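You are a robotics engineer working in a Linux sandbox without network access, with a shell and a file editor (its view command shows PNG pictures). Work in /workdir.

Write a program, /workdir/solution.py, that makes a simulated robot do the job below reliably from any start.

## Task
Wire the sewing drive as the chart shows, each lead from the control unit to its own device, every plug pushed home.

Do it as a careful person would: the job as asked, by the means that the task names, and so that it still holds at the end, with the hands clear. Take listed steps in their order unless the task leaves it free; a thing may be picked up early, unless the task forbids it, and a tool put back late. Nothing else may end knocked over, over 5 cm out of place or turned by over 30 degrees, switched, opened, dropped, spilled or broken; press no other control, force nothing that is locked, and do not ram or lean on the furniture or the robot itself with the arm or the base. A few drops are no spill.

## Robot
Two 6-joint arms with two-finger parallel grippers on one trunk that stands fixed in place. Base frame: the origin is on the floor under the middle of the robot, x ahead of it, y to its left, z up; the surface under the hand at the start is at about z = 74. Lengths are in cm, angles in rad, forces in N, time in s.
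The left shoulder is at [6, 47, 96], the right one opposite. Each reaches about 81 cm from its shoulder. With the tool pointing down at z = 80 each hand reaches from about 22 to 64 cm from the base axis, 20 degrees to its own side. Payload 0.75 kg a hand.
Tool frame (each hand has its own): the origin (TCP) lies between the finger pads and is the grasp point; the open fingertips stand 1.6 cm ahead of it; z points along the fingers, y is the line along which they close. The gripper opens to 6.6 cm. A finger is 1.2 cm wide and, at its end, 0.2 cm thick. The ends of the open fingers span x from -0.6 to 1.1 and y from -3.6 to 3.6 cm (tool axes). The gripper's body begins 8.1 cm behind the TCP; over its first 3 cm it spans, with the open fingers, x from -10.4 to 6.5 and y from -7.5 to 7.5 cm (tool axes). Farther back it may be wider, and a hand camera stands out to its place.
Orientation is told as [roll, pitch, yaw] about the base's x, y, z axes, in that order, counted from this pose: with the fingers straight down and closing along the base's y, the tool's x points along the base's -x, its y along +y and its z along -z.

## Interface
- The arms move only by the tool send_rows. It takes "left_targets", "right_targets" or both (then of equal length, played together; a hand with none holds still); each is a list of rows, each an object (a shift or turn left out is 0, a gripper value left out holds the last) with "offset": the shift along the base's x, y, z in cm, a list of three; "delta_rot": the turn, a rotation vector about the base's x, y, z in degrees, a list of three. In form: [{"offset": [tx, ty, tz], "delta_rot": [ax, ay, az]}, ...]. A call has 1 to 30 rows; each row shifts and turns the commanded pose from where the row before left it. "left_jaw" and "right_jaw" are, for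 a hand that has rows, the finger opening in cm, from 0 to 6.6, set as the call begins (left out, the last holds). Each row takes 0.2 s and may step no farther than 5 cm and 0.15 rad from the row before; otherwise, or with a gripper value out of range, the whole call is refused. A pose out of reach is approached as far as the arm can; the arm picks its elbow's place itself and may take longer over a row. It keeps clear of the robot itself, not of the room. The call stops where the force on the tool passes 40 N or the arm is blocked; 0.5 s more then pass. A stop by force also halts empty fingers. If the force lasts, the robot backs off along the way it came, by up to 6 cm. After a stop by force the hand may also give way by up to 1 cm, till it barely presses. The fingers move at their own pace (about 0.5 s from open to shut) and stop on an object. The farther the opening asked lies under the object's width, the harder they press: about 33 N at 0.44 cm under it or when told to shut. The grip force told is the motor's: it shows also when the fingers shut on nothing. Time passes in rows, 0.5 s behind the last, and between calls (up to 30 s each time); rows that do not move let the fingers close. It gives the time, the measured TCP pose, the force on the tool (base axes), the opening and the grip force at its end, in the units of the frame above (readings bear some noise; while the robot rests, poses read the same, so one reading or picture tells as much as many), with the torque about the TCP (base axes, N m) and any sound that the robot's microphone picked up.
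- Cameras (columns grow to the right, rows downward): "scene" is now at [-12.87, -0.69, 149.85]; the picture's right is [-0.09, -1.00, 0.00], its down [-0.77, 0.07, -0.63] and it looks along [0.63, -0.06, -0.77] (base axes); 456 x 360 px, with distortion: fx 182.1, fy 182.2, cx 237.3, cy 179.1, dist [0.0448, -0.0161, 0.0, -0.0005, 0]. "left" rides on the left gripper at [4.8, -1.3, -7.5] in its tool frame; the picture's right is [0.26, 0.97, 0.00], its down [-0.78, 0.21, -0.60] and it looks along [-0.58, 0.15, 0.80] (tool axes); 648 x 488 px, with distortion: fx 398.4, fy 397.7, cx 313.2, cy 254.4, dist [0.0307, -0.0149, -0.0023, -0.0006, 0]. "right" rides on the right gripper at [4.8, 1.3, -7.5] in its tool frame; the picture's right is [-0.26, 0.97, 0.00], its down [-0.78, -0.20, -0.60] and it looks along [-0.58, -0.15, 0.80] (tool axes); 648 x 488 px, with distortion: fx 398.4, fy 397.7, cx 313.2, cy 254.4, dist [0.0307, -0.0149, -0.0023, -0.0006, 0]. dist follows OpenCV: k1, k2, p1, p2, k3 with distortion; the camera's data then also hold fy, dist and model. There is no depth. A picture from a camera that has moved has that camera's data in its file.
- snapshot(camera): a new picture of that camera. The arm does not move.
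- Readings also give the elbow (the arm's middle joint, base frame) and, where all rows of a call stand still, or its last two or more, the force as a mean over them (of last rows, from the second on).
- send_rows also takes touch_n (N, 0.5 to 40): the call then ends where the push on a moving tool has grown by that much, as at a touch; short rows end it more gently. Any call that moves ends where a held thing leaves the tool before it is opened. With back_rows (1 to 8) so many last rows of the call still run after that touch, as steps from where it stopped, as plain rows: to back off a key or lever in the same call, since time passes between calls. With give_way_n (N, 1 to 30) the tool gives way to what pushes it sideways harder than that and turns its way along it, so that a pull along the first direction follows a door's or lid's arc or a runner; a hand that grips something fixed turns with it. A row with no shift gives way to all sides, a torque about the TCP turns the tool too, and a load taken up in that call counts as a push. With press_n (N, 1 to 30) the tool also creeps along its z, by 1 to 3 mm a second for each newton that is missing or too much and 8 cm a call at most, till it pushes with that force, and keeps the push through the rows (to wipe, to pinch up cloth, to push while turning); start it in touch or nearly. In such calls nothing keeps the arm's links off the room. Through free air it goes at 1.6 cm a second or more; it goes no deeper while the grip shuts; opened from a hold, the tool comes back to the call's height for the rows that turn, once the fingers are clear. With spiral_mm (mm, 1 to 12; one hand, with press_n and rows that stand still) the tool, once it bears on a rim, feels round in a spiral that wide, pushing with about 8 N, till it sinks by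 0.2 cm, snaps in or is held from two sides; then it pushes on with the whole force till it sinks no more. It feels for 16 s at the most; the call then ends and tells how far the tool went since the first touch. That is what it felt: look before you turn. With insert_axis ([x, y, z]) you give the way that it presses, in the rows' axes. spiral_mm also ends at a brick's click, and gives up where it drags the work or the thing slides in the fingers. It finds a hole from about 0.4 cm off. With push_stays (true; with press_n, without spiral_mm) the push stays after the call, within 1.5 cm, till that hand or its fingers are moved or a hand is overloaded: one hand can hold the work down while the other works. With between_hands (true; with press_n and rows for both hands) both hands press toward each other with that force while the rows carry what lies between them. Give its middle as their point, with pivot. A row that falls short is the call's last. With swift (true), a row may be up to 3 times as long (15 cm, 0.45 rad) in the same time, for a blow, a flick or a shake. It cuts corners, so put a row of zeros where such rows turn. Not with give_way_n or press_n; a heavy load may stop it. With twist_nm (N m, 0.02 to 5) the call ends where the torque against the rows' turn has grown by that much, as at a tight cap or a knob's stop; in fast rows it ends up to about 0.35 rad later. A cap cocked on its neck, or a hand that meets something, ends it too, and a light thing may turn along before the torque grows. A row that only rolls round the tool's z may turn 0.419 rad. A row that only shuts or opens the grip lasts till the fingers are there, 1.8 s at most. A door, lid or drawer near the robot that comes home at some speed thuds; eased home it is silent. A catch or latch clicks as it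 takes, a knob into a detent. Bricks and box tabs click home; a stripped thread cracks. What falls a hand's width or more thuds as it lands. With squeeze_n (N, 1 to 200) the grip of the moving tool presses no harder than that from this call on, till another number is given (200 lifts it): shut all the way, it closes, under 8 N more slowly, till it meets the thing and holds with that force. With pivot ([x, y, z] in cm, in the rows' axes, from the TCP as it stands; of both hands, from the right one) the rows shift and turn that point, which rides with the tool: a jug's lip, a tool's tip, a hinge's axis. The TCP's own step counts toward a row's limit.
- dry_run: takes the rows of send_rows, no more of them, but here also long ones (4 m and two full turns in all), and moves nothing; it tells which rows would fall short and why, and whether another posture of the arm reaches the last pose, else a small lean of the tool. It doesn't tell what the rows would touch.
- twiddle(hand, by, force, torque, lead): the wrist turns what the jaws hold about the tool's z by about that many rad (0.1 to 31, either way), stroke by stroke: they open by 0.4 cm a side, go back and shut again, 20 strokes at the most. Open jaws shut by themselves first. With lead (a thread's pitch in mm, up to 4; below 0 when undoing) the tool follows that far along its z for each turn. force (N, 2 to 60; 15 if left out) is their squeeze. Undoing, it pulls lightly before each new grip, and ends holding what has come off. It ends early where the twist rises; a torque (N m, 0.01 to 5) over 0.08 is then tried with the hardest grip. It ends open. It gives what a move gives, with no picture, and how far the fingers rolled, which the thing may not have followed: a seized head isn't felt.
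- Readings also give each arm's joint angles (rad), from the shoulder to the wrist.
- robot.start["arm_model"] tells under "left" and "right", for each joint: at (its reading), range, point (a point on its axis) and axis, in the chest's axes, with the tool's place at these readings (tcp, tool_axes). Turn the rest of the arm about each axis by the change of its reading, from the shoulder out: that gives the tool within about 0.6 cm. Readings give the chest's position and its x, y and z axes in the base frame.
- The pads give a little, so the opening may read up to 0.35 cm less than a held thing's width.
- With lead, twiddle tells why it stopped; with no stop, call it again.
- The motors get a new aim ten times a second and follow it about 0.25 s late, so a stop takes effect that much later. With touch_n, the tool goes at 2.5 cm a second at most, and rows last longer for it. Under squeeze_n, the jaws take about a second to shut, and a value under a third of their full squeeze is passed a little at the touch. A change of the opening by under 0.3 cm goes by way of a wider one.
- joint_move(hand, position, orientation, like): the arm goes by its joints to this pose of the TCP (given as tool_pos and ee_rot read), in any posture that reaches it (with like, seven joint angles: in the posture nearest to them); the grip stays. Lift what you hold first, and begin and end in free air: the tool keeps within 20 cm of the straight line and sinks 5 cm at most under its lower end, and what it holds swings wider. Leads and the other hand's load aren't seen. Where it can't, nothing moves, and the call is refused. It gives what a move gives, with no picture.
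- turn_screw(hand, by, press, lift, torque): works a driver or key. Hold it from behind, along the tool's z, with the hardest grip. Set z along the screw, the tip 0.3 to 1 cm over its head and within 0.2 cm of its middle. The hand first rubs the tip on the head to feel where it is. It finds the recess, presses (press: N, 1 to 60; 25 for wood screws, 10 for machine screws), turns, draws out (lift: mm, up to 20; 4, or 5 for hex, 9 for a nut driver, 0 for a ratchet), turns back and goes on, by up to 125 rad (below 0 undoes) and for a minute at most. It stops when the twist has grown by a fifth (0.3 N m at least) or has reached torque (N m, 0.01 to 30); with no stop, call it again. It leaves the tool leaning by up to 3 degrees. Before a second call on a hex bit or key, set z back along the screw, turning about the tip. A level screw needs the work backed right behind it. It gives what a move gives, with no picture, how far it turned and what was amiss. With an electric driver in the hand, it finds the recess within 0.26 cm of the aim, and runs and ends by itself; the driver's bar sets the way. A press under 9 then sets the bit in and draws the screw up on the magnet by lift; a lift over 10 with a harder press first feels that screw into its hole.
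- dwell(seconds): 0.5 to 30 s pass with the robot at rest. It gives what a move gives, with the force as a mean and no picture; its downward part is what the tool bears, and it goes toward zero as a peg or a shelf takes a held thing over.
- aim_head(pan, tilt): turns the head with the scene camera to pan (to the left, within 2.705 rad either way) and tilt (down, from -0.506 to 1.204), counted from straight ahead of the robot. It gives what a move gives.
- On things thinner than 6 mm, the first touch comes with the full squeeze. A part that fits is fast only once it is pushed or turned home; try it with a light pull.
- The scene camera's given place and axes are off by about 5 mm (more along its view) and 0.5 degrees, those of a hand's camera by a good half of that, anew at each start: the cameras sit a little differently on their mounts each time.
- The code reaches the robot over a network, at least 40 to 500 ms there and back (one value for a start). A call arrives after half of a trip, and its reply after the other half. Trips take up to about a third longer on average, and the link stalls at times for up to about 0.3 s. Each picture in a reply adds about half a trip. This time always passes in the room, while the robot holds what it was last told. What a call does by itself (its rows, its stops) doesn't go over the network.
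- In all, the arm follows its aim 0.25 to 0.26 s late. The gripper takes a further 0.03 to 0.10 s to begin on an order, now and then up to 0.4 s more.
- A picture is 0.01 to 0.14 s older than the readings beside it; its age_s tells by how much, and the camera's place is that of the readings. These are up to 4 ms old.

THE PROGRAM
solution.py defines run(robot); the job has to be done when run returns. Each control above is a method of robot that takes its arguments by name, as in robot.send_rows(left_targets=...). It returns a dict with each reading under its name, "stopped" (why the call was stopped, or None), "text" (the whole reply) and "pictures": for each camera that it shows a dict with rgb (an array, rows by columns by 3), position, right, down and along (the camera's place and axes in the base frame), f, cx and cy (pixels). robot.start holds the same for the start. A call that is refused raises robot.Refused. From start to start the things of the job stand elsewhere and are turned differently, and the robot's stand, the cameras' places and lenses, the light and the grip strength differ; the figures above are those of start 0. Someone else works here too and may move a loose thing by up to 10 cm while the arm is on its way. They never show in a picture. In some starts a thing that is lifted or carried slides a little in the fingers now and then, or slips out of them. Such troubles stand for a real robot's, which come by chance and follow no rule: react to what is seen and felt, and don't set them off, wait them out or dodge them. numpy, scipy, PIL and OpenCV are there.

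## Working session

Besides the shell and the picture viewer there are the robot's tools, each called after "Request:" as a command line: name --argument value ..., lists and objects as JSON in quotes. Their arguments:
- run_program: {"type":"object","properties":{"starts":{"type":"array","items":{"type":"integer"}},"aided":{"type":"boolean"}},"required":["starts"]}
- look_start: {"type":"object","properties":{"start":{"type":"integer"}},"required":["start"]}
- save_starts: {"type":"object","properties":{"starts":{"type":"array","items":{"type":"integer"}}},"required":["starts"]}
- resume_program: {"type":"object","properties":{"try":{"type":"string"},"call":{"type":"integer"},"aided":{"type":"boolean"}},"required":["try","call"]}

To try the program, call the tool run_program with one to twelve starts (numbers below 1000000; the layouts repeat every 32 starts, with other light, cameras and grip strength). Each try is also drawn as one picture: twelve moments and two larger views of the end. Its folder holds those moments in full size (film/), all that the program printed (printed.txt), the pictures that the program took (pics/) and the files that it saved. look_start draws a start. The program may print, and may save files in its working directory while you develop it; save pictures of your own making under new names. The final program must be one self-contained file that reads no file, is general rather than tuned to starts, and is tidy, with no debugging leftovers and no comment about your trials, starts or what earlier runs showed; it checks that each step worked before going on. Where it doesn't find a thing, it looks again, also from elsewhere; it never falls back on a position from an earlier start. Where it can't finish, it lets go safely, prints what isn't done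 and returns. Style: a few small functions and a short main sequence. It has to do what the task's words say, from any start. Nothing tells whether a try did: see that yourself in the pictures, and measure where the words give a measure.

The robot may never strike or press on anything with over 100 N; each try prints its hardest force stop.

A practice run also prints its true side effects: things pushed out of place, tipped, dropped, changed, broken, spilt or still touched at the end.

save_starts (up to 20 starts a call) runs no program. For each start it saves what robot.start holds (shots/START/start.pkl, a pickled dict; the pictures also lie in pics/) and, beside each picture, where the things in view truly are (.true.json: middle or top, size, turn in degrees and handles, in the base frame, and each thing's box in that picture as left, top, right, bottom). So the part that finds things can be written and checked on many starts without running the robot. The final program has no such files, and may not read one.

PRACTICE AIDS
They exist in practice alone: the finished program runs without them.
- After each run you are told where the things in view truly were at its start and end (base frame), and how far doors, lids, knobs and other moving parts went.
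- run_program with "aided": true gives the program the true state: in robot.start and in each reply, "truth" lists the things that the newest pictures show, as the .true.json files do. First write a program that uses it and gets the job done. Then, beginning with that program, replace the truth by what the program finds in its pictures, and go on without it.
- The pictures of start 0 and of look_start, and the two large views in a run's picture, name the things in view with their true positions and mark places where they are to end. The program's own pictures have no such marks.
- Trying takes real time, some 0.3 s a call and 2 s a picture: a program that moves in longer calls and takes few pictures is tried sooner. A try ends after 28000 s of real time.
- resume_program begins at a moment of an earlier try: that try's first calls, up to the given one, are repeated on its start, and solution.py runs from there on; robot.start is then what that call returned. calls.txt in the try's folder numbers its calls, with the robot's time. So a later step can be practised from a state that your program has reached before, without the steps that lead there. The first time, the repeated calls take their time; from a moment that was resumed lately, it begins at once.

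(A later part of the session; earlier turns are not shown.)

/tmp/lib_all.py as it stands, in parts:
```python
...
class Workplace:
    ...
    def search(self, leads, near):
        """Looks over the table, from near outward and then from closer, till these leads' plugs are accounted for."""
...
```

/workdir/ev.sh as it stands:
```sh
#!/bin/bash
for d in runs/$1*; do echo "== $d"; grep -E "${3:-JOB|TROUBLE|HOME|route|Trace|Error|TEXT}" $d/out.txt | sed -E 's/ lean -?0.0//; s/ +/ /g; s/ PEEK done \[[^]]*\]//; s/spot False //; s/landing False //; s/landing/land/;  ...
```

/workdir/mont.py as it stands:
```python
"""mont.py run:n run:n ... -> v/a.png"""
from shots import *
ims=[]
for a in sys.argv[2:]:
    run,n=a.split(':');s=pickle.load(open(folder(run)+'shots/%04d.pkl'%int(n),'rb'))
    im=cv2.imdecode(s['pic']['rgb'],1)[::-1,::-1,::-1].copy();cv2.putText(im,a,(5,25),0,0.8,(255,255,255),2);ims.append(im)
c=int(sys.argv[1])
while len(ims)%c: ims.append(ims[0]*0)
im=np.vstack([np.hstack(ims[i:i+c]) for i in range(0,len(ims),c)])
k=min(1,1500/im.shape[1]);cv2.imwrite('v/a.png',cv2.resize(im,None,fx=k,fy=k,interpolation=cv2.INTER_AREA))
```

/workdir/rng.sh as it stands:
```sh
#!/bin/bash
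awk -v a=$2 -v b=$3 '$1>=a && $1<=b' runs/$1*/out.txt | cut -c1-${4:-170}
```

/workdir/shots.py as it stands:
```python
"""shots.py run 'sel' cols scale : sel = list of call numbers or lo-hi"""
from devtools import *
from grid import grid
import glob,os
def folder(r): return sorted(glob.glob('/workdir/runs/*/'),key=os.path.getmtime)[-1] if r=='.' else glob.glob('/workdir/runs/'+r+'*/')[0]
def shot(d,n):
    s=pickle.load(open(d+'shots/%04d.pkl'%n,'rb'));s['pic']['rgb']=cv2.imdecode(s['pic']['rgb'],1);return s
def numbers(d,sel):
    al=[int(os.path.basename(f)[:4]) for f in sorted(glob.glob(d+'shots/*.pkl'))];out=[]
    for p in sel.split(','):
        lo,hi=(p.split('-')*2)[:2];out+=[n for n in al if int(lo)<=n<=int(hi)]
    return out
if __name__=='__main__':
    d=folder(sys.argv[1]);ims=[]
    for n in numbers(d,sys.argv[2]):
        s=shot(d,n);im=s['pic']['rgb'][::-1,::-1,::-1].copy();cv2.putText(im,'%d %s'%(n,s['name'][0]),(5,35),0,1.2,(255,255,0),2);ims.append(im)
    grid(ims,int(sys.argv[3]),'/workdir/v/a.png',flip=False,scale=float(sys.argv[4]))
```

```bash
cd /workdir; ./rng.sh 026_start14 631 760 190 | grep -E "look|JOB|put|plugs|home" | cut -c1-140; ls runs/026_start14/peeks | tail -8
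```

```text
633    look left True (-11.1 46.1 18.7 yaw -178) jump [-0.05 -0.05  0.04 -0.32  0.14 -0.  ] rt 1445
636    look right True (-19.0 4.6 17.0 yaw 179) jump [ 0.03 -0.01  0.02 -0.06  0.08  0.01] rt 1453
636    plugs [('r', '(-15.7 32.6 0.7 yaw -29)', 0.81)]
636 JOB left red cost 10.8 grasp 0.6 -0.10 pitch 0  lean 0.0   from (-15.7 32.6 0.7 yaw -29)  spot (-18.0 2.7 0.7 yaw 180) landing False to 
639    look left False (-16.7 33.0 4.3 yaw 148) jump [-0.02 -0.03  0.01 -0.11 -0.03  0.04] rt 1459
641    look left True (-17.6 30.9 17.6 yaw -177) jump [ 0.01 -0.06  0.05 -0.05 -0.05  0.02] rt 1468
644    look right True (-18.5 2.4 16.7 yaw 179) jump [ 0.01  0.03 -0.01 -0.12  0.01 -0.2 ] rt 1476
644    plugs [('r', '(-15.7 32.9 1.0 yaw -27)', 1.0)]
644 JOB left red cost 11.7 grasp 0.6 -0.10 pitch 0  lean 0.0 tip 0.8  from (-15.7 32.9 1.0 yaw -27) roll -89 spot (-18.0 0.8 0.7 yaw 180) la
647    look left False (-17.0 33.8 4.2 yaw 151) jump [-0.02 -0.02 -0.02 -0.11 -0.01  0.03] rt 1483
652 put down (-18.0 0.8 0.7 yaw 180)
666    look right True (-18.8 2.7 16.5 yaw 178) jump [ 0.02 -0.02  0.01 -0.    0.09 -0.  ] rt 1571
666    plugs [('r', '(-23.7 1.2 0.7 yaw 0)', 0.8)]
666 JOB right red cost 12.2 grasp 0.3 -0.10 pitch 35 back lean 0.0   from (-23.7 1.2 0.7 yaw 0)  spot (-13.5 -5.2 0.7 yaw -59) landing False
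669    look right False (-22.8 1.0 5.0 yaw 0) jump [ 0.05  0.02 -0.02 -0.07  0.08  0.01] rt 1580
674 put down (-13.5 -5.2 0.7 yaw -59)
681    look right True (-14.7 -2.6 17.8 yaw -179) jump [ 0.01  0.01  0.01 -0.1   0.06 -0.03] rt 1610
681    plugs [('r', '(-14.1 -5.2 0.7 yaw -19)', 0.86)]
681 JOB right red cost 0.9 grasp 0.1 -0.10 pitch 28  lean 0.0   from (-14.1 -5.2 0.7 yaw -19)  spot False landing False to 4.20
683    look right True (-15.1 -5.4 5.0 yaw 161) jump [-0.05 -0.   -0.02  0.14  0.04  0.01] rt 1615
690    look right True (-7.4 4.0 6.7 yaw 179) jump [-0.05  0.01 -0.04  0.02  0.03 -0.02] rt 1630
693    look right True (-5.6 4.4 3.8 yaw 179) jump [-0.02 -0.01 -0.03  0.11  0.01  0.06] rt 1637
713    look right True (-4.7 4.2 7.6 yaw -178) jump [-0.06 -0.01 -0.04  0.08 -0.02  0.02] rt 1659
713 home fit red 4.20 0.87 [-0.26  0.02  0.02 -1.09 -1.41  0.19] vs truth [-0.05 -0.58  0.12] pitch 0.6 yaw -1.2
715    look right True (-7.7 2.0 14.4 yaw 179) jump [-0.06  0.01  0.01  0.06  0.16  0.  ] rt 1662
715 home fit red 4.20 0.90 [-0.17  0.01  0.   -0.53  1.04  0.82] vs truth [-0.13 -0.58  0.1 ] pitch 3.0 yaw -1.8
718    look right True (-12.8 -37.0 14.4 yaw 179) jump [-0.04  0.   -0.03  0.02  0.02  0.08] rt 1668
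718 home fit white -39.50 0.51 [ 0.02  0.   -0.03 -3.26 -0.31 -0.1 ] vs truth [ 0.97  0.63 -0.18] pitch 2.7 yaw 3.9
720    look right True (-7.8 -28.9 13.5 yaw -179) jump [-0.01  0.03  0.01 -0.03  0.11 -0.05] rt 1671
720 home fit green -30.50 0.91 [ 0.03  0.01 -0.01  0.14 -0.63  0.07] vs truth [ 0.69  0.58 -0.02] pitch -1.6 yaw 1.1
722    look right False (-1.7 -18.5 13.6 yaw 179) jump [ 0.01  0.01 -0.01 -0.03 -0.02 -0.01] rt 1675
722 home fit blue -20.00 0.79 [-0.07  0.01 -0.04 -3.84 -0.79 -0.6 ] vs truth [ 0.46  0.58 -0.03] pitch -1.8 yaw 0.4
724    look right True (-1.7 -10.8 13.8 yaw -179) jump [ 0.02  0.01 -0.03  0.03  0.06  0.02] rt 1678
724 home fit white -8.40 0.76 [-0.04 -0.02 -0.03 -0.16 -0.94  0.64] vs truth [-0.37 -0.54  0.06] pitch 1.1 yaw -0.6
726    look right True (-4.5 -2.3 14.0 yaw -179) jump [ 0.06 -0.02 -0.02 -0.   -0.03 -0.18] rt 1681
726 home fit green -4.20 0.85 [ 0.03 -0.03 -0.02 -3.5   0.56 -0.42] vs truth [ 0.22  0.54 -0.02] pitch 0.6 yaw 0.6
726 home fit blue 0.00 0.82 [-0.06  0.02  0.01 -0.3  -0.86 -0.44] vs truth [ 0.19 -0.59  0.11] pitch 0.1 yaw -0.6
728    look right True (-7.9 1.6 13.8 yaw -179) jump [ 0.   -0.01 -0.04  0.02 -0.04 -0.  ] rt 1684
728 home fit red 4.20 0.91 [-0.16 -0.01 -0.02 -1.59  0.38  0.79] vs truth [-0.14 -0.56  0.08] pitch 2.4 yaw -1.8
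731    look left True (-8.8 10.3 12.5 yaw 178) jump [ 0.   -0.    0.02 -0.05 -0.04  0.01] rt 1692
731 home fit yellow 8.40 0.93 [-0.02  0.03 -0.17  9.35 -1.44 -0.29] vs truth [ 0.16  0.6  -0.17] pitch -1.4 yaw 0.6
733    look left False (-1.8 25.0 14.0 yaw -178) jump [-0.07 -0.06  0.05 -0.12  0.11 -0.01] rt 1695
733 home fit red 22.50 0.11 [-0.38 -0.01  0.01 -0.24  0.67  1.6 ] vs truth [-0.16  1.1   0.01] pitch 1.7 yaw -10.3
735    look left False (-1.2 20.1 14.1 yaw -152) jump [ 0.03 -0.06  0.03 -0.05 -0.12  0.09] rt 1697
735 home fit red 22.50 0.09 [-0.09 -0.03 -0.01 -0.13 -0.78 -0.39] vs truth [ 0.12  1.02 -0.01] pitch 0.2 yaw -12.3
737    look left True (-2.6 25.3 14.4 yaw 162) jump [-0.02  0.03  0.04 -0.02  0.04  0.02] rt 1700
737 home fit red 22.50 0.10 [-0.42 -0.09  0.01  0.22  0.03 -0.7 ] vs truth [-0.21  1.03  0.01] pitch 1.0 yaw -12.6
739    look left True (-14.7 31.4 21.4 yaw 179) jump [-0.02 -0.01  0.01 -0.07  0.07  0.05] rt 1705
741    look left True (-14.9 13.5 20.3 yaw -179) jump [ 0.01 -0.03  0.01 -0.07  0.02  0.07] rt 1709
741    plugs [('r', '(-0.9 23.1 0.7 yaw 20)', 0.52)]
741 JOB left red cost 6.0 grasp 6.0 -0.95 pitch 20  lean 0.0   from (-0.9 23.1 0.7 yaw 20)  spot False landing False to 22.50
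743    look left True (-2.5 22.8 5.4 yaw -161) jump [-0.02 -0.02  0.02 -0.06  0.   -0.02] rt 1714
754    look left True (-3.5 24.2 17.5 yaw -178) jump [-0.01 -0.03  0.05 -0.09 -0.03  0.07] rt 1734
754    plugs [('r', '(-2.7 22.8 0.7 yaw 0)', 0.87)]
754 JOB left red cost 3.3 grasp 3.3 -0.55 pitch 10  lean 0.0   from (-2.7 22.8 0.7 yaw 0)  spot False landing False to 22.50
756    look left True (-3.9 22.9 5.0 yaw 178) jump [ 0.02  0.01  0.02 -0.01  0.05  0.  ] rt 1739
0569_up.png
0573_on.png
0601_up.png
0605_on.png
0631_done.png
0716_done.png
0786_done.png
0808_end.png
```

```bash
cd /workdir; python mont.py 3 026_start14:644 026_start14:666 026_start14:681 026_start14:733 026_start14:737 026_start14:743
```

```text
(no output)
```

View /workdir/v/a.png

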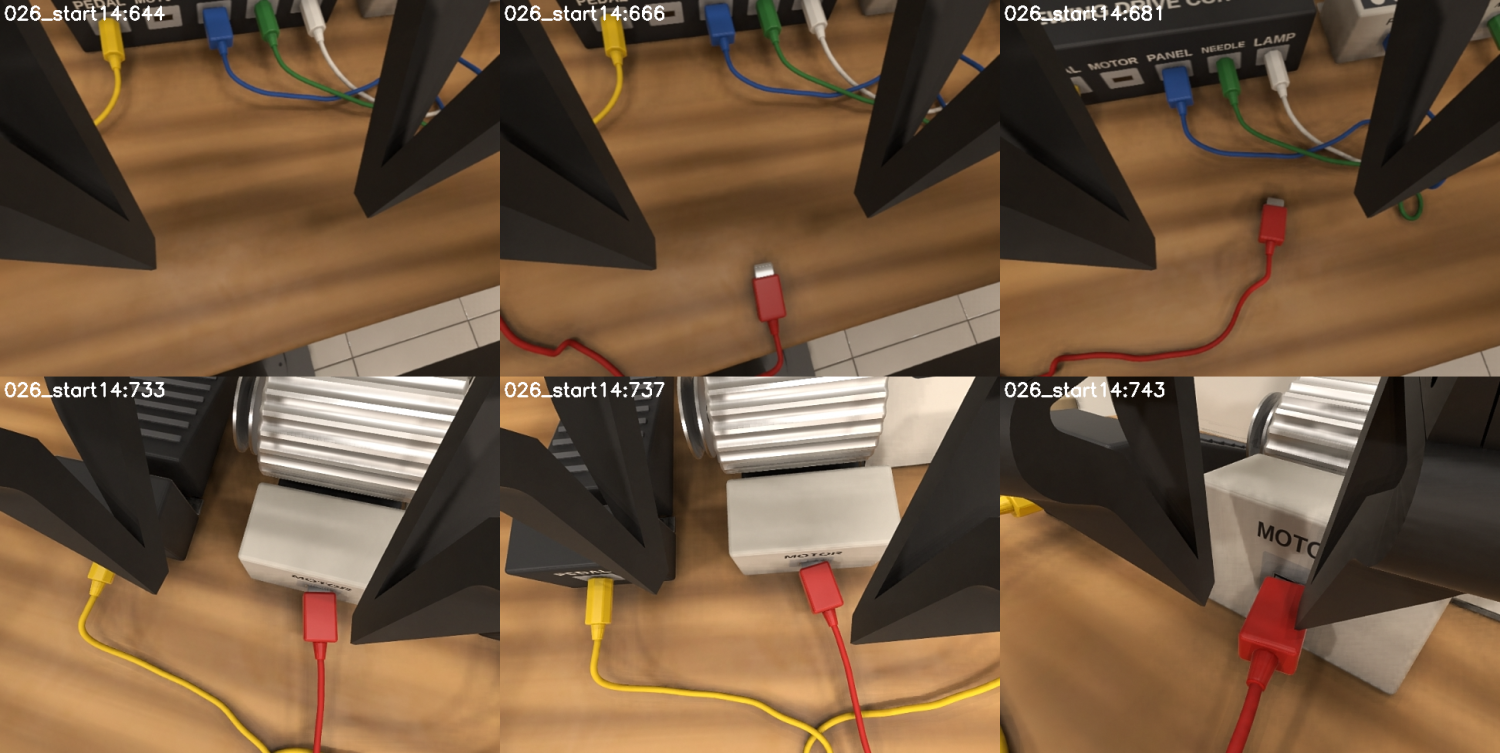

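```bash
cd /workdir; for d in runs/02[3-6]_start*; do grep -E "JOB|TROUBLE|HOME" $d/out.txt | sed -E 's/ +/ /g; s/spot False //; s/landing False //; s/ PEEK.*//; s/cost [0-9.]+ grasp [0-9.]+//' | awk -v d=$d '/ tip /{print d, $0; n=2; next} n>0{print "     ->", $0; n--}' ; done | grep -v "026_start15" | cut -c1-165 | head -70
```

```text
runs/025_start3 130 JOB right blue  -2.35 pitch 20 lean -0.4 tip 0.8 side from (-13.6 -29.7 0.7 yaw -69) spot (-13.6 -29.7 0.7 yaw -69) to None
runs/025_start3 148 JOB right blue  -2.35 pitch 0 lean -0.4 tip 0.8 side from (-9.9 -21.3 0.7 yaw -90) spot (-9.9 -21.3 0.7 yaw -90) to None
     -> 155 TROUBLE the fingers did not close squarely on the blue plug alone
runs/025_start3 161 JOB right blue  -2.35 pitch 0 lean -0.4 tip 0.8 side from (-9.6 -21.0 0.7 yaw -100) spot (-9.6 -21.0 0.7 yaw -100) to None
     -> 168 TROUBLE the fingers did not close squarely on the blue plug alone
runs/025_start3 174 JOB right blue  -2.35 pitch 0 lean -0.4 tip 0.8 side from (-9.3 -20.8 0.7 yaw -109) spot (-9.3 -20.8 0.7 yaw -109) to None
     -> 181 TROUBLE the fingers did not close squarely on the blue plug alone
runs/025_start3 187 JOB right blue  -2.35 pitch 0 lean -0.4 tip 0.8 side from (-9.1 -21.0 0.7 yaw -109) spot (-9.1 -21.0 0.7 yaw -109) to None
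     -> 194 TROUBLE the fingers did not close squarely on the blue plug alone
runs/025_start3 200 JOB right blue  -2.35 pitch 0 lean -0.4 tip 0.8 crossed side from (-8.7 -20.8 0.7 yaw -109) spot (-8.7 -20.8 0.7 yaw -109) to None
     -> 207 TROUBLE the fingers did not close squarely on the blue plug alone
runs/025_start3 213 JOB right blue  -2.35 pitch 0 lean -0.4 tip 0.8 crossed side from (-8.8 -21.0 0.7 yaw -120) spot (-8.8 -21.0 0.7 yaw -120) to None
     -> 220 TROUBLE the fingers did not close squarely on the blue plug alone
runs/025_start3 226 JOB right blue  -2.35 pitch 0 lean -0.4 tip 0.8 crossed side from (-9.0 -21.0 0.7 yaw -120) spot (-9.0 -21.0 0.7 yaw -120) to None
     -> 233 TROUBLE the fingers did not close squarely on the blue plug alone
runs/025_start3 239 JOB right blue  -2.35 pitch 0 lean -0.4 tip 0.8 crossed side from (-9.6 -21.3 0.7 yaw -109) spot (-9.6 -21.3 0.7 yaw -109) to None
     -> 246 TROUBLE the fingers did not close squarely on the blue plug alone
runs/025_start3 252 JOB right blue  -2.35 pitch 0 lean -0.4 tip 0.8 side from (-9.3 -21.3 0.7 yaw -109) spot (-9.3 -21.3 0.7 yaw -109) to None
     -> 259 TROUBLE the fingers did not close squarely on the blue plug alone
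     -> 265 JOB right blue  -0.10 pitch 10 lean 0.0 from (-8.8 -21.4 0.7 yaw -109) to -20.00
runs/025_start5 321 JOB right blue  -0.10 pitch 20 lean 0.0 tip -0.8 side from (-18.3 -31.8 1.0 yaw -100) roll -90 spot (-15.0 -1.9 0.7 yaw 150) to None
     -> 335 JOB right blue  -0.55 pitch 10 lean 0.0 crossed from (-17.1 -5.1 0.7 yaw -160) to -20.00
     -> 371 HOME blue -20.00
runs/025_start7 116 JOB right blue  -2.35 pitch -29 back lean 0.4 tip -0.8 crossed side from (-13.3 -42.0 0.7 yaw -80) spot (-13.3 -42.0 0.7 yaw -80) to None
     -> 123 TROUBLE the fingers did not close squarely on the blue plug alone
     -> 129 JOB right blue  -0.10 pitch 40 lean 0.0 from (-13.0 -42.0 0.7 yaw -80) to 0.00
runs/026_start14 644 JOB left red  -0.10 pitch 0 lean 0.0 tip 0.8 from (-15.7 32.9 1.0 yaw -27) roll -89 spot (-18.0 0.8 0.7 yaw 180) to None
     -> 666 JOB right red  -0.10 pitch 35 back lean 0.0 from (-23.7 1.2 0.7 yaw 0) spot (-13.5 -5.2 0.7 yaw -59) to None
     -> 681 JOB right red  -0.10 pitch 28 lean 0.0 from (-14.1 -5.2 0.7 yaw -19) to 4.20
     -> 520 TROUBLE the right arm fell short: out of reach
     -> 531 JOB left red  -0.10 pitch 20 lean 0.0 from (-17.2 12.5 0.7 yaw 40) landing (-14.5 44.0 0.7 yaw 104) to 22.50
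     -> 552 JOB left red  -0.10 pitch 10 lean 0.0 from (-17.8 12.0 0.7 yaw 40) landing (-14.5 44.0 0.7 yaw 104) to 22.50
     -> 554 TROUBLE replan rolled
     -> 573 JOB left red  -0.10 pitch 10 lean 0.0 from (-18.7 11.4 0.7 yaw 40) landing (-14.5 44.0 0.7 yaw 104) to 22.50
     -> 575 TROUBLE replan rolled
     -> 595 JOB left red  -0.10 pitch 10 lean 0.0 from (-19.2 11.0 0.7 yaw 40) landing (-14.5 44.0 0.7 yaw 104) to 22.50
     -> 597 TROUBLE replan rolled
     -> 619 JOB left red  -0.55 pitch 0 lean 0.0 from (-19.8 10.4 0.7 yaw 40) landing (-14.5 44.0 0.7 yaw 104) to 22.50
     -> 621 TROUBLE replan rolled
     -> 641 JOB left red  -0.55 pitch 0 lean 0.0 from (-20.4 9.8 0.7 yaw 40) landing (-14.5 44.0 0.7 yaw 104) to 22.50
     -> 643 TROUBLE replan rolled
     -> 662 JOB left red  -0.55 pitch 0 lean 0.0 from (-21.0 9.2 0.7 yaw 40) landing (-14.5 44.0 0.7 yaw 104) to 22.50
     -> 664 TROUBLE replan rolled
     -> 685 JOB left red  -0.55 pitch 0 lean 0.0 from (-21.6 8.6 0.7 yaw 40) landing (-14.5 44.0 0.7 yaw 104) to 22.50
     -> 687 TROUBLE replan rolled
     -> 706 JOB left red  -0.10 pitch 20 back lean 0.0 from (-22.2 8.1 0.7 yaw 50) spot (-18.0 14.1 0.7 yaw -120) landing (-14.5 34.0 0.7 yaw 80) to None
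     -> 708 TROUBLE replan rolled
     -> 727 JOB left red  -0.55 pitch 28 back lean 0.0 from (-22.6 8.3 0.7 yaw 50) spot (-18.0 14.1 0.7 yaw -120) landing (-14.5 34.0 0.7 yaw 80) to None
     -> 730 TROUBLE replan rolled
     -> 749 JOB left red  -0.10 pitch 28 back lean 0.0 from (-22.5 8.6 0.7 yaw 50) spot (-16.5 16.1 0.7 yaw -120) landing (-14.5 36.0 0.7 yaw 84) to None
     -> 752 TROUBLE replan rolled
     -> 771 JOB left red  -0.10 pitch 28 back lean 0.0 from (-23.1 8.4 0.7 yaw 50) spot (-16.5 16.1 0.7 yaw -120) landing (-14.5 36.0 0.7 yaw 84) to None
     -> 774 TROUBLE replan rolled
     -> 793 JOB left red  -0.10 pitch 35 back lean 0.0 from (-24.1 7.8 0.7 yaw 50) spot (-16.5 16.1 0.7 yaw 29) landing (-12.0 36.0 0.7 yaw 105) to None
     -> 796 TROUBLE replan rolled
     -> 815 JOB left red  -0.10 pitch 40 back lean 0.0 from (-24.7 7.5 0.7 yaw 50) spot (-16.5 16.1 0.7 yaw 29) landing (-12.0 36.0 0.7 yaw 105) to None
     -> 818 TROUBLE replan rolled
     -> 837 JOB left red  -0.10 pitch 40 back lean 0.0 from (-25.6 7.1 0.7 yaw 50) spot (-16.5 16.1 0.7 yaw 29) landing (-12.0 36.0 0.7 yaw 105) to None
     -> 840 TROUBLE replan rolled
     -> 859 JOB left red  -0.10 pitch 40 back lean 0.0 from (-25.8 7.2 0.7 yaw 50) spot (-16.5 16.1 0.7 yaw 29) landing (-12.0 36.0 0.7 yaw 105) to None
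     -> 862 TROUBLE replan rolled
     -> 912 JOB left red  -0.10 pitch 10 lean 0.0 from (-18.9 9.5 0.7 yaw -50) landing (-14.5 44.0 0.7 yaw 104) to 22.50
     -> 951 HOME red 22.50
     -> 1014 TROUBLE the right arm fell short: something holds it back
     -> 1022 JOB left red  -0.10 pitch 20 lean 0.0 from (-1.5 22.5 3.2 yaw 0) landing (-19.0 40.0 0.7 yaw 91) to 22.50
     -> 1112 JOB right red  -0.55 pitch 0 lean 0.0 from (-7.3 2.0 0.7 yaw 119) to 4.20
     -> 1114 TROUBLE replan rolled
     -> 1275 TROUBLE the right arm fell short: out of reach
     -> 1282 JOB left red  -0.10 pitch 20 lean 0.0 from (-1.5 22.5 3.2 yaw 0) landing (-19.0 40.0 0.7 yaw 91) to 22.50
     -> 1314 TROUBLE outside the right arm fell short: out of reach
```

```bash
cd /workdir; ./ev.sh 026_start15 150 "JOB|TROUBLE|HOME|TEXT" | sed -E 's/ grasp [0-9.]+//' | awk 'NR<=28 || NR>=66'
```

```text
== runs/026_start15
37 JOB right yellow cost 25.0 -0.10 pitch 28 from (-9.3 -35.5 y -69) land (-17.0 -24.0 y -75) to 8.40
90 HOME yellow 8.40 y(-0.5 8.4 3.2 y0 t90) y(-9.7 -28.8 0.7 y120 t90)
94 JOB right yellow cost 12.7 -0.55 pitch 20 crossed from (-10.2 -28.0 y -60) spot (-16.5 4.4 y -90) to None
109 JOB left yellow cost 0.3 -0.10 pitch 20 from (-17.5 3.3 y -90) to 37.00
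124 JOB left yellow cost 0.3 -0.10 pitch 20 from (-17.5 3.5 y -100) to 37.00
169 HOME yellow 37.00 y(-0.5 8.4 3.2 y0 t90) y(-0.6 37.0 3.2 y1 t90)
172 JOB right blue cost 22.4 -0.55 pitch 0 from (-14.7 10.4 y -100) land (-17.0 8.0 y 105) to -20.00
211 HOME blue -20.00 b(-18.4 9.0 0.7 y-103 t90) b(-1.5 -19.9 3.2 y0 t89)
213 JOB right blue cost 0.3 -0.10 pitch 10 from (-18.4 8.9 y 80) to 0.00
246 HOME blue 0.00 b(-1.4 0.0 3.2 y-180 t90) b(-1.5 -20.0 3.2 y0 t90)
250 JOB right white cost 28.4 -2.35 pitch 10 from (-12.0 2.9 y 59) spot (-12.0 2.2 y 119) land (-17.0 -30.0 y -70) to None
276 JOB right white cost 14.6 -0.10 pitch 10 from (-8.7 2.6 y 50) land (-14.5 -40.0 y -99) to -8.40
316 HOME white -8.40 w(-1.5 -8.4 3.2 y0 t90) w(-15.4 -37.5 0.7 y91 t90)
318 JOB right white cost 0.6 -0.10 pitch 20 from (-15.4 -37.5 y -90) to -39.50
351 HOME white -39.50 w(-1.5 -8.4 3.2 y0 t90) w(-1.6 -39.6 3.3 y-177 t88)
358 JOB left green cost 28.6 -0.10 pitch 20 from (-7.5 38.1 y 80) spot (-12.0 18.3 y 59) land (-14.5 40.0 y 96) to None
382 JOB right green cost 17.0 -0.10 pitch 20 from (-10.6 17.4 y 70) land (-17.0 -36.0 y -104) to -4.20
436 HOME green -4.20 g(-19.0 -30.2 0.7 y84 t90) g(-0.7 -4.2 3.2 y-1 t89)
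438 JOB right green cost 0.6 -0.10 pitch 20 from (-19.0 -29.2 y -100) to -30.50
479 HOME green -30.50 g(-0.5 -30.5 3.2 y-180 t90) g(-0.7 -4.2 3.2 y-1 t90)
481 JOB right red cost 39.8 -2.35 pitch 20 from (-2.7 -11.8 y 70) spot (-12.0 6.2 y -59) land (-17.0 -26.0 y -70) to None
506 JOB left red cost 22.6 -0.10 pitch 20 from (-11.2 6.9 y -60) land (-14.5 44.0 y 104) to 22.50
508 TROUBLE replan rolled
511 JOB right red cost 15.1 -0.10 pitch 10 lean 0.4 tip 0.8 from (-11.3 7.1 1.2 yaw -54) roll -56 spot (-11.3 7.1 y -54) to None
520 TEXT right hand out of reach, approached as far as the arm can: row 12 (row 12: joint 6 at its end (1 is at the shoulder); short by 1.0 cm and 0.0
520 TROUBLE short: out of reach
531 JOB left red cost 24.2 -0.10 pitch 20 from (-17.2 12.5 y 40) land (-14.5 44.0 y 104) to 22.50
799 JOB right red cost 39.3 -0.10 pitch -14 lean 0.3 tip 0.8 from (-24.3 7.8 1.2 yaw 45) roll -61 spot (-24.3 7.8 y 45) to None
815 JOB left red cost 100.2 -0.10 pitch 40 back from (-24.7 7.5 y 50) spot (-16.5 16.1 y 29) land (-12.0 36.0 y 105) to None
818 TROUBLE replan rolled
821 JOB right red cost 41.4 -0.10 pitch -14 lean 0.3 tip 0.8 from (-24.8 7.5 1.2 yaw 46) roll -61 spot (-24.8 7.5 y 46) to None
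837 JOB left red cost 106.3 -0.10 pitch 40 back from (-25.6 7.1 y 50) spot (-16.5 16.1 y 29) land (-12.0 36.0 y 105) to None
840 TROUBLE replan rolled
843 JOB right red cost 45.1 -0.10 pitch -14 lean 0.3 tip 0.8 from (-25.8 7.0 1.2 yaw 49) roll -61 spot (-25.8 7.0 y 49) to None
859 JOB left red cost 111.4 -0.10 pitch 40 back from (-25.8 7.2 y 50) spot (-16.5 16.1 y 29) land (-12.0 36.0 y 105) to None
862 TROUBLE replan rolled
865 JOB right red cost 47.9 0.90 pitch -14 lean 0.2 tip 0.8 from (-25.9 7.4 1.2 yaw 49) roll -64 spot (-25.9 7.4 y 49) to None
882 JOB right red cost 116.1 -0.10 pitch 20 tip -0.8 from (-17.5 -24.9 1.0 yaw -90) roll -90 spot (-18.0 12.1 y -150) land (-14.5 -8.0 y -8
912 JOB left red cost 51.0 -0.10 pitch 10 from (-18.9 9.5 y -50) land (-14.5 44.0 y 104) to 22.50
951 HOME red 22.50 r(-1.6 22.5 3.2 y0 t91) r(-18.1 40.6 1.1 y-152 t90)
955 JOB left red cost 8.8 -0.10 pitch 20 back from (-18.1 40.7 y 29) spot (-18.0 8.1 y 180) to None
958 TROUBLE replan rolled
963 JOB left red cost 10.5 -0.10 pitch 10 lean 0.1 tip 0.8 from (-18.1 40.6 1.2 yaw 28) roll -74 spot (-18.0 8.1 y 180) to None
986 JOB right red cost 11.2 -0.10 pitch 20 tip -0.8 from (-18.7 4.2 1.0 yaw 119) roll -90 spot (-15.0 -7.9 y -59) to None
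1003 JOB right red cost 15.2 -0.10 pitch 10 tip 0.8 crossed from (-14.1 -5.4 1.0 yaw 80) roll -90 spot (-12.0 -5.9 y -59) to None
1014 TROUBLE short: something holds it back
1022 JOB left red cost 30.0 -0.10 pitch 20 from (-1.5 22.5 3.2 yaw 0) land (-19.0 40.0 y 91) to 22.50
1035 TEXT heard: pop
1068 HOME red 22.50 r(-1.6 22.5 3.1 y0 t92) r(-20.7 23.3 1.0 y51 t90)
1072 JOB left red cost 11.1 0.90 pitch 20 back from (-20.7 23.3 y 29) spot (-16.5 8.1 y 180) to None
1074 TROUBLE replan rolled
1080 JOB left red cost 14.4 0.90 pitch 0 tip -0.8 from (-20.7 23.3 1.0 yaw 26) roll 89 spot (-16.5 2.1 y -30) to None
1096 JOB right red cost 11.2 -0.10 pitch 20 tip 0.8 from (-15.9 3.5 1.0 yaw 10) roll -90 spot (-9.0 4.1 y -59) to None
1112 JOB right red cost 3.5 -0.55 pitch 0 from (-7.3 2.0 y 119) to 4.20
1114 TROUBLE replan rolled
1116 JOB left red cost 26.0 -0.10 pitch 20 from (-1.5 22.5 3.2 yaw 0) land (-10.0 48.0 y 63) to 22.50
1134 TEXT heard: pop
1167 HOME red 22.50 r(-1.6 22.5 3.1 y0 t92) r(-10.1 41.1 0.7 y22 t90)
1172 JOB left red cost 8.8 -0.10 pitch 28 from (-10.2 41.1 y 20) spot (-9.0 4.0 y -59) to None
1188 JOB right red cost 3.8 -0.95 pitch 20 from (-9.0 5.3 y -40) to 4.20
1221 HOME red 4.20 r(-1.6 22.5 3.2 y1 t90) r(-1.6 4.2 3.2 y0 t90)
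1222 TEXT heard: pop
1247 JOB right red cost 3.2 -0.10 pitch 20 crossed from (-7.0 7.1 y 59) to 4.20
1249 TROUBLE replan rolled
1251 JOB right red cost 14.0 -0.10 pitch 20 tip -0.8 crossed from (-7.5 7.1 1.1 yaw 70) roll 83 spot (-15.0 -8.0 y -59) to None
1260 TEXT heard: pop
1266 JOB right red cost 11.4 -0.10 pitch 10 tip 0.8 from (-15.1 -8.5 1.0 yaw -19) roll -90 spot (-15.0 -10.0 y -59) to None
1275 TEXT right hand out of reach, approached as far as the arm can: row 19 (row 19: joint 6 at its end (1 is at the shoulder); short by 1.0 cm and 0.
1275 TROUBLE short: out of reach
1282 JOB left red cost 33.4 -0.10 pitch 20 from (-1.5 22.5 3.2 yaw 0) land (-19.0 40.0 y 91) to 22.50
1286 TROUBLE the red plug is no longer where it was seen
1301 JOB left red cost 28.4 0.90 pitch 20 back lean -0.2 tip -0.8 from (-4.9 10.7 1.0 yaw 90) roll -90 spot (-4.9 10.7 0.6 yaw 90) to None
1314 TEXT right hand out of reach, approached as far as the arm can: row 28 (row 28: joint 5 at its end (1 is at the shoulder); short by 0.7 cm and 0.
1314 TROUBLE outside short: out of reach
1320 JOB right red cost 41.6 -0.10 pitch 20 crossed from (-6.0 12.0 y 59) land (-19.0 -16.0 y -87) to 4.20
1322 TROUBLE replan rolled
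1328 JOB right red cost 51.1 -0.55 pitch 20 tip 0.8 from (-15.4 -7.2 1.0 yaw -19) roll -90 spot (-15.0 -7.9 y 29) land (-17.0 -36.0 y -94) t
1351 JOB right red cost 32.6 -0.10 pitch 20 from (-18.4 -27.6 y -60) land (-19.0 -16.0 y -87) to 4.20
1392 HOME red 4.20 r(-1.6 4.2 3.2 y-179 t90) r(-20.0 -15.4 1.0 y118 t90)
1397 JOB right red cost 9.3 -0.10 pitch 0 back tip -0.8 from (-20.1 -15.4 1.0 yaw -149) roll -90 spot (-18.0 16.1 y 180) to None
```

```bash
cd /workdir; ls runs/026_start15/shots | tr '\n' ' ' | sed 's/.pkl//g' | cut -c520-1300; python mont.py 3 026_start15:506 026_start15:508 026_start15:531 026_start15:554 026_start15:986 026_start15:1003
```

```text
 0626 0637 0641 0643 0646 0648 0659 0662 0664 0667 0669 0680 0682 0685 0687 0690 0692 0703 0706 0708 0711 0713 0724 0727 0730 0733 0735 0746 0749 0752 0755 0757 0768 0771 0774 0777 0779 0790 0793 0796 0799 0801 0812 0815 0818 0821 0823 0834 0837 0840 0843 0845 0856 0859 0862 0865 0867 0878 0880 0882 0884 0906 0909 0912 0914 0928 0931 0950 0953 0955 0958 0960 0963 0966 0984 0986 0989 1003 1005 1022 1026 1032 1033 1045 1048 1067 1070 1072 1074 1077 1080 1083 1096 1098 1112 1114 1116 1120 1126 1127 1143 1146 1166 1169 1172 1175 1188 1190 1197 1200 1220 1223 1225 1227 1229 1231 1233 1235 1237 1240 1242 1244 1247 1249 1251 1253 1266 1268 1282 1286 1291 1293 1295 1297 1299 1301 1303 1316 1318 1320 1322 1324 1326 1328 1330 1349 1351 1353 1368 1371 1391 1394 1397 1400 1413 
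```

View /workdir/v/a.png

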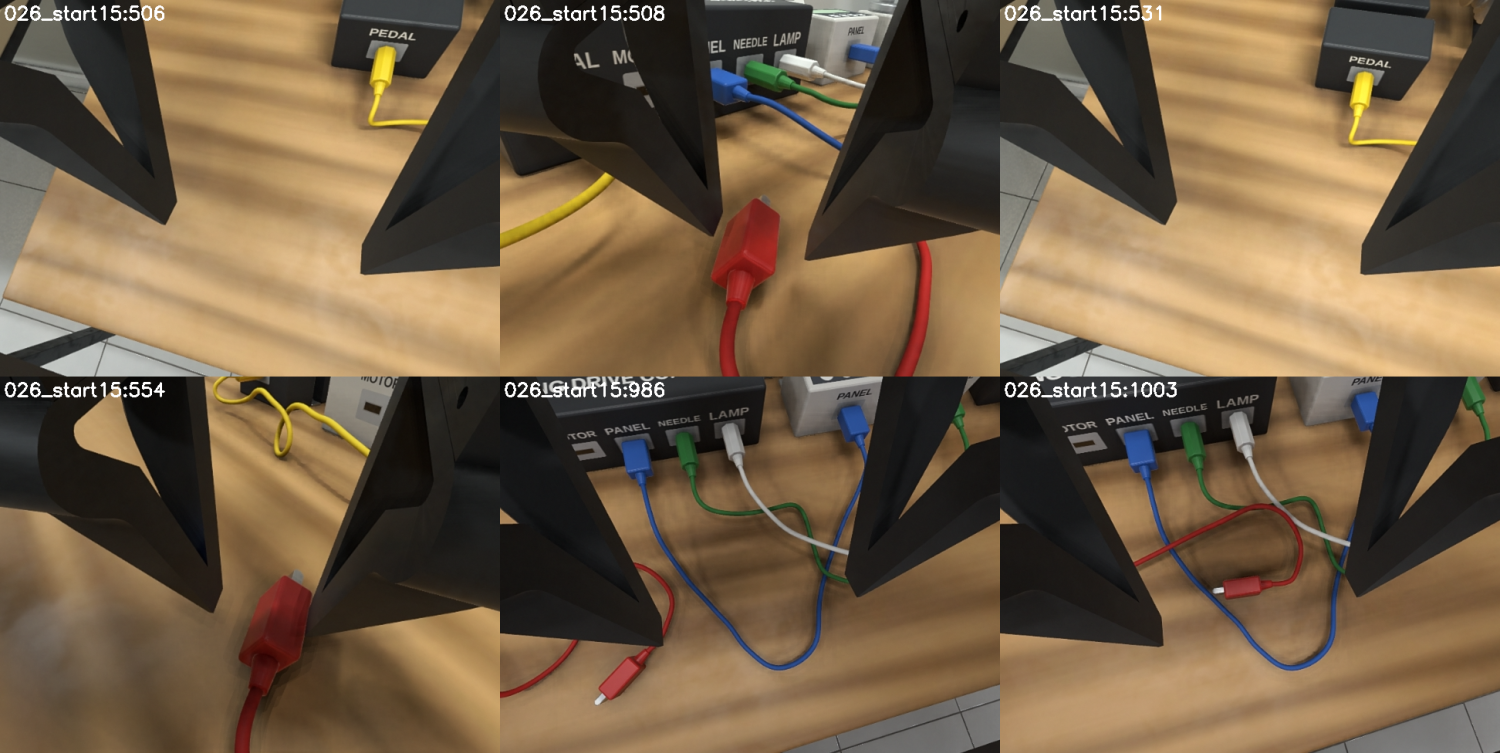

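```bash
cd /workdir; cat > t43.py <<'EOF'
import glob,re
for d in sorted(glob.glob('runs/02[1-6]_start*')):
    job=None;out=[]
    for l in open(d+'/out.txt'):
        if ' JOB ' in l: job=l
        m=re.search(r'HOME (red|blue)',l)
        if m and 'landing (' in job:
            ps=re.findall(r'[rb]\(([-\d.]+) ([-\d.]+) ([-\d.]+) y(-?\d+) t(\d+)\)',l)
            ps=[p for p in ps if float(p[2])<2.5]
            land=re.search(r'landing \(([-\d.]+) ([-\d.]+) [-\d.]+ yaw (-?\d+)',job).groups()
            if ps: out.append('%s z%s d%.0f dy%d'%(m.group(1)[0],ps[0][2],((float(ps[0][0])-float(land[0]))**2+(float(ps[0][1])-float(land[1]))**2)**.5,(int(ps[0][3])-int(land[2])+90)%180-90))
    print(d[5:],' | '.join(out))
EOF
python t43.py
```

```text
021_start0 
021_start1 
021_start10 
021_start3 
021_start4 
021_start6 
021_start7 
021_start9 
022_start11 r z0.7 d2 dy35 | b z0.7 d4 dy-5
022_start12 b z0.7 d2 dy-2 | r z0.7 d3 dy-5
022_start2 r z1.0 d6 dy-43 | r z1.2 d6 dy36 | r z1.0 d1 dy-58 | r z1.0 d7 dy-16 | r z1.0 d8 dy20 | r z1.0 d8 dy57 | b z0.7 d5 dy12
022_start3 b z0.7 d3 dy21 | r z0.7 d2 dy-16
022_start5 b z0.7 d1 dy-3 | r z1.1 d7 dy55 | r z1.0 d3 dy-35
022_start7 b z1.3 d15 dy-4 | r z0.7 d11 dy34
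022_start8 b z0.7 d5 dy-13 | b z0.7 d13 dy-5 | b z1.1 d7 dy72 | b z1.0 d5 dy28 | b z1.0 d5 dy-61 | b z1.0 d6 dy-74 | b z1.3 d16 dy14 | b z1.2 d7 dy88 | b z0.7 d9 dy70 | b z0.7 d2 dy-43 | r z0.9 d17 dy20 | r z1.0 d8 dy-83 | r z1.0 d10 dy70 | r z1.0 d7 dy66 | r z1.0 d7 dy54 | r z1.2 d8 dy-88
022_start9 b z0.9 d8 dy0 | r z0.7 d7 dy41
023_start3 
023_start5 
023_start7 
023_start8 
024_start3 b z0.7 d0 dy2
024_start5 b z0.7 d2 dy5
024_start7 b z0.7 d19 dy24
024_start8 b z0.7 d4 dy-15
025_start3 b z0.7 d2 dy26
025_start5 b z0.7 d7 dy10 | b z1.2 d6 dy11 | b z1.0 d1 dy-17
025_start7 b z0.7 d8 dy-16
026_start0 b z0.7 d1 dy25 | r z0.7 d5 dy19
026_start10 b z0.7 d1 dy-16 | r z0.7 d5 dy-12
026_start13 r z0.7 d2 dy-4 | b z1.5 d7 dy-43
026_start14 b z0.7 d3 dy4 | r z1.0 d16 dy86
026_start15 b z0.7 d2 dy-28 | r z1.1 d5 dy-76 | r z1.0 d17 dy-40 | r z0.7 d7 dy-41 | r z1.0 d1 dy25
026_start2 b z0.7 d6 dy19
026_start6 b z0.7 d3 dy11 | r z0.9 d3 dy16
026_start8 r z0.7 d3 dy-4 | b z0.7 d3 dy-24
```

```bash
cd /workdir; grep -h "PEEK up" runs/026_start15/out.txt | cut -c1-150 | head -20; cat > t43.py <<'EOF'
import glob,re
for d in sorted(glob.glob('runs/02[2-6]_start*')):
    job=None;out={}
    for l in open(d+'/out.txt'):
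        if ' JOB ' in l: job=l.split()
        if 'PEEK up' in l:
            c=job[3][0]
            ps=re.findall(c+r'\(([-\d.]+) ([-\d.]+) ([-\d.]+) y(-?\d+) t(\d+)\)',l)
            if len(ps)==2:
                ps.sort(key=lambda p:-float(p[2]))
                out.setdefault(c,[]).append('%d/t%s'%((int(ps[1][3])-int(ps[0][3])+90)%180-90,ps[1][4]))
            else: out.setdefault(c,[]).append('?')
    print(d[5:],' | '.join(c+' '+' '.join(v) for c,v in out.items()))
EOF
python t43.py
```

```text
48 PEEK up [ 0.  0. -6.] y(-4.8 -35.5 49.7 y0 t84) y(-9.6 -29.2 6.6 y179 t12)
182 PEEK up [11.  8.  5.] b(-12.5 16.1 6.5 y-82 t9) b(-14.2 11.0 53.6 y105 t170)
260 PEEK up [ 3.  2. -4.] w(-9.4 2.5 52.7 y0 t147) w(-5.8 4.6 6.9 y-178 t13)
286 PEEK up [ 2.  2. -5.] w(-8.5 1.9 52.3 y17 t145) w(-15.0 -8.2 7.5 y-172 t13)
367 PEEK up [ 1.  0. -7.] g(-12.2 41.5 7.7 y-179 t6) g(-5.3 37.5 53.6 y-1 t120)
392 PEEK up [ 5. 16.  5.] g(-14.8 22.1 9.2 y-58 t10) g(-9.1 17.6 56.7 y96 t157)
491 PEEK up [ 2.  1. -5.] r(-21.0 -30.7 7.1 y-179 t8) r(-15.7 -31.4 49.0 y106 t94)
893 PEEK up [ 1.  2. -6.] r(-10.7 -23.5 48.2 y-127 t89) r(-18.2 -20.5 7.9 y142 t32)
921 PEEK up [  8. -13.   5.] r(-16.4 7.1 52.7 y-78 t160) r(-10.8 -5.0 10.7 y16 t36)
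1039 PEEK up [ 5. -5. -2.] r(-10.6 19.2 51.2 y-90 t139) r(-14.9 31.3 9.0 y109 t47)
1138 PEEK up [ 1.  0. -6.] r(-8.9 44.6 52.9 y63 t152) r(-9.0 40.5 9.2 y-90 t27)
1338 PEEK up [ 2.  2. -5.] r(-16.1 -6.6 7.9 y132 t14) r(-10.8 -6.9 50.5 y-93 t119)
1362 PEEK up [ 1.  2. -5.] r(-15.9 -23.8 50.7 y-92 t122) r(-18.6 -33.3 9.2 y140 t28)
022_start11 y 53/t19 -26/t20 | r -1/t4 1/t2 | w -26/t10 -2/t19 | g 0/t1 | b 7/t5
022_start12 w 1/t12 | g 4/t5 | b 6/t7 -4/t8 | y -10/t5 | r 16/t5 6/t6 -16/t16
022_start2 r -65/t2 ? ? ? -32/t20 ? ? -52/t23 -55/t18 | w 1/t1 5/t10 | g 2/t1 18/t9 | b 24/t7 | y -1/t9
022_start3 b 2/t2 -1/t10 | y 11/t2 13/t5 | w -2/t8 | g -23/t6 | r 4/t2 9/t1
022_start5 w -4/t8 | b 3/t13 0/t2 | r 3/t3 53/t57 20/t17 | g 15/t4 | y -6/t4
022_start7 b 16/t15 10/t20 | y 5/t14 -9/t8 | w -2/t5 | r -2/t9 1/t5 | g -6/t5 1/t3
022_start8 b 7/t9 39/t43 -67/t41 -63/t39 -14/t28 -12/t34 -7/t39 16/t36 -86/t16 -69/t37 -83/t18 | r -11/t9 -5/t19 63/t52 63/t50 72/t49 69/t48 89/t47 | y 23/t31 | w 3/t2 | g 1/t6 -11/t3
022_start9 b 2/t9 24/t1 | y 23/t10 9/t21 | w -4/t14 | g 3/t4 35/t5 | r 13/t7 17/t6
023_start3 
023_start5 
023_start7 
023_start8 
024_start3 b -2/t5 -31/t3 -65/t18
024_start5 b 3/t13 -3/t8
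024_start7 b 18/t15 2/t27
024_start8 b 7/t9
025_start3 b 1/t3 -23/t1
025_start5 b 2/t12 12/t3 35/t16 1/t10 12/t3 9/t16
025_start7 b 16/t20 10/t24
026_start0 w 0/t2 | b 5/t22 0/t16 | y -19/t5 | g 6/t7 -29/t2 -20/t19 | r 3/t2 11/t13
026_start10 w 3/t6 | b -24/t3 -15/t3 -17/t7 | y 8/t5 -11/t15 | g 2/t10 -17/t8 | r 33/t4 30/t11
026_start13 w -19/t13 | r -6/t11 0/t4 | g -2/t5 -16/t4 | b 4/t6 5/t12 -42/t13 | y -43/t7 7/t7
026_start14 w 3/t11 | b 5/t6 -2/t7 | g 7/t4 | y -1/t3 | r -7/t1 18/t6 4/t42
026_start15 y -1/t12 | b -7/t9 | w 2/t13 -9/t13 | g 2/t6 26/t10 | r 75/t8 89/t32 -86/t36 19/t47 27/t27 45/t14 52/t28
026_start2 r -74/t8 -22/t36 | w 2/t1 12/t5 | g 2/t1 8/t6 | y 3/t5 14/t8 | b 8/t7 -44/t9 -10/t25
026_start6 w 0/t2 | b -1/t3 -2/t13 | y 3/t11 -10/t15 | r -16/t8 13/t6 | g 0/t8 2/t5
026_start8 w 3/t6 | y -10/t19 1/t24 | r 4/t17 12/t6 | g 0/t2 -50/t9 59/t17 | b -15/t12
```

```bash
cd /workdir; grep -E "JOB.* tip " runs/026_start15/out.txt | sed -E 's/ +/ /g; s/cost [0-9.]+ grasp [0-9.]+//; s/landing False to None//' | cut -c1-140 | sed -n '1,4p'; ./rng.sh 026_start15 528 573 130 | grep -E "look|JOB|hover|put" | cut -c1-90;  python mont.py 3 026_start15:504 026_start15:548 026_start15:570 026_start15:960 026_start15:1096 026_start14:641
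```

```text
511 JOB right red  -0.10 pitch 10 lean 0.4 tip 0.8 from (-11.3 7.1 1.2 yaw -54) roll -56 spot (-11.3 7.1 0.8 yaw -54) 
535 JOB right red  -0.10 pitch 10 lean 0.3 tip 0.8 from (-17.2 12.5 1.2 yaw 38) roll -62 spot (-17.2 12.5 0.8 yaw 38) 
556 JOB right red  -0.10 pitch 10 lean 0.3 tip 0.8 from (-17.9 12.0 1.2 yaw 38) roll -61 spot (-17.9 12.0 0.8 yaw 38) 
579 JOB right red  -0.10 pitch 10 lean 0.3 tip 0.8 from (-18.7 11.4 1.2 yaw 39) roll -61 spot (-18.7 11.4 0.8 yaw 39) 
529    look left True (-20.1 14.5 16.2 yaw -178) jump [-0.03  0.01  0.03  0.04  0.02  0.04
531    look left True (-16.0 41.5 18.8 yaw 179) jump [-0.05  0.04  0.    0.03 -0.   -0.07]
531 JOB left red cost 24.2 grasp 2.7 -0.10 pitch 20  lean 0.0   from (-17.2 12.5 0.7 yaw 4
533    look left True (-17.9 12.5 3.8 yaw -141) jump [-0.03  0.02 -0.03  0.06 -0.16  0.05]
533 hover fit 0.94 [ -0.02   0.08   0.43 -47.27 -40.76  -2.85] roll -62 vs truth [-0.13  0
535    look left True (-19.3 14.0 18.0 yaw -179) jump [-0.05 -0.    0.04 -0.03  0.07  0.09
535 JOB right red cost 19.4 grasp 7.4 -0.10 pitch 10  lean 0.3 tip 0.8  from (-17.2 12.5 1
538    look right True (-16.4 10.6 4.2 yaw -143) jump [-0.04 -0.01 -0.08  0.02  0.04  0.02
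538 hover fit 0.88 [-0.12 -0.08 -0.04 -1.39  2.13  0.44] roll -62 vs truth [ 0.01  0.02 -0
543 put down (-17.2 12.5 0.8 yaw 38)
550    look left True (-19.2 14.3 16.2 yaw -178) jump [-0.03 -0.03  0.07 -0.06  0.03  0.03
552    look left True (-15.9 41.4 18.8 yaw 179) jump [-0.04  0.04  0.   -0.02 -0.03 -0.08]
552 JOB left red cost 26.0 grasp 4.5 -0.10 pitch 10  lean 0.0   from (-17.8 12.0 0.7 yaw 4
554    look left True (-18.5 12.3 3.7 yaw -140) jump [-0.02  0.06 -0.05  0.07 -0.02  0.04]
554 hover fit 0.92 [ -0.11  -0.04   0.46 -48.13 -38.44  -1.27] roll -61 vs truth [-0.15  0
556    look left True (-19.8 13.9 18.0 yaw -179) jump [-0.03  0.03  0.05 -0.02  0.05 -0.  
556 JOB right red cost 21.0 grasp 9.0 -0.10 pitch 10  lean 0.3 tip 0.8  from (-17.9 12.0 1
559    look right True (-17.2 10.1 4.3 yaw -144) jump [ 0.02 -0.02 -0.07  0.12 -0.01  0.04
559 hover fit 0.86 [-0.03 -0.06  0.01  0.67  0.5  -0.56] roll -61 vs truth [-0.09  0.04  0
564 put down (-17.9 12.0 0.8 yaw 38)
570    look right True (-19.5 10.9 17.9 yaw -178) jump [ 0.01  0.03 -0.04  0.08 -0.03  0.0
573    look left True (-16.7 41.8 17.2 yaw -179) jump [-0.01  0.01  0.   -0.06 -0.02  0.03
573 JOB left red cost 27.6 grasp 6.1 -0.10 pitch 10  lean 0.0   from (-18.7 11.4 0.7 yaw 4Traceback (most recent call last):
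  File "/workdir/mont.py", line 5, in <module>
    run,n=a.split(':');s=pickle.load(open(folder(run)+'shots/%04d.pkl'%int(n),'rb'))
                                     ~~~~^^^^^^^^^^^^^^^^^^^^^^^^^^^^^^^^^^^^^^^^^^
FileNotFoundError: [Errno 2] No such file or directory: '/workdir/runs/026_start15/shots/0504.pkl'
```

```bash
cd /workdir; python mont.py 3 026_start15:535 026_start15:570 026_start15:960 026_start15:1096 026_start14:641 026_start8:665 2>&1 | tail -1
```

```text
(no output)
```

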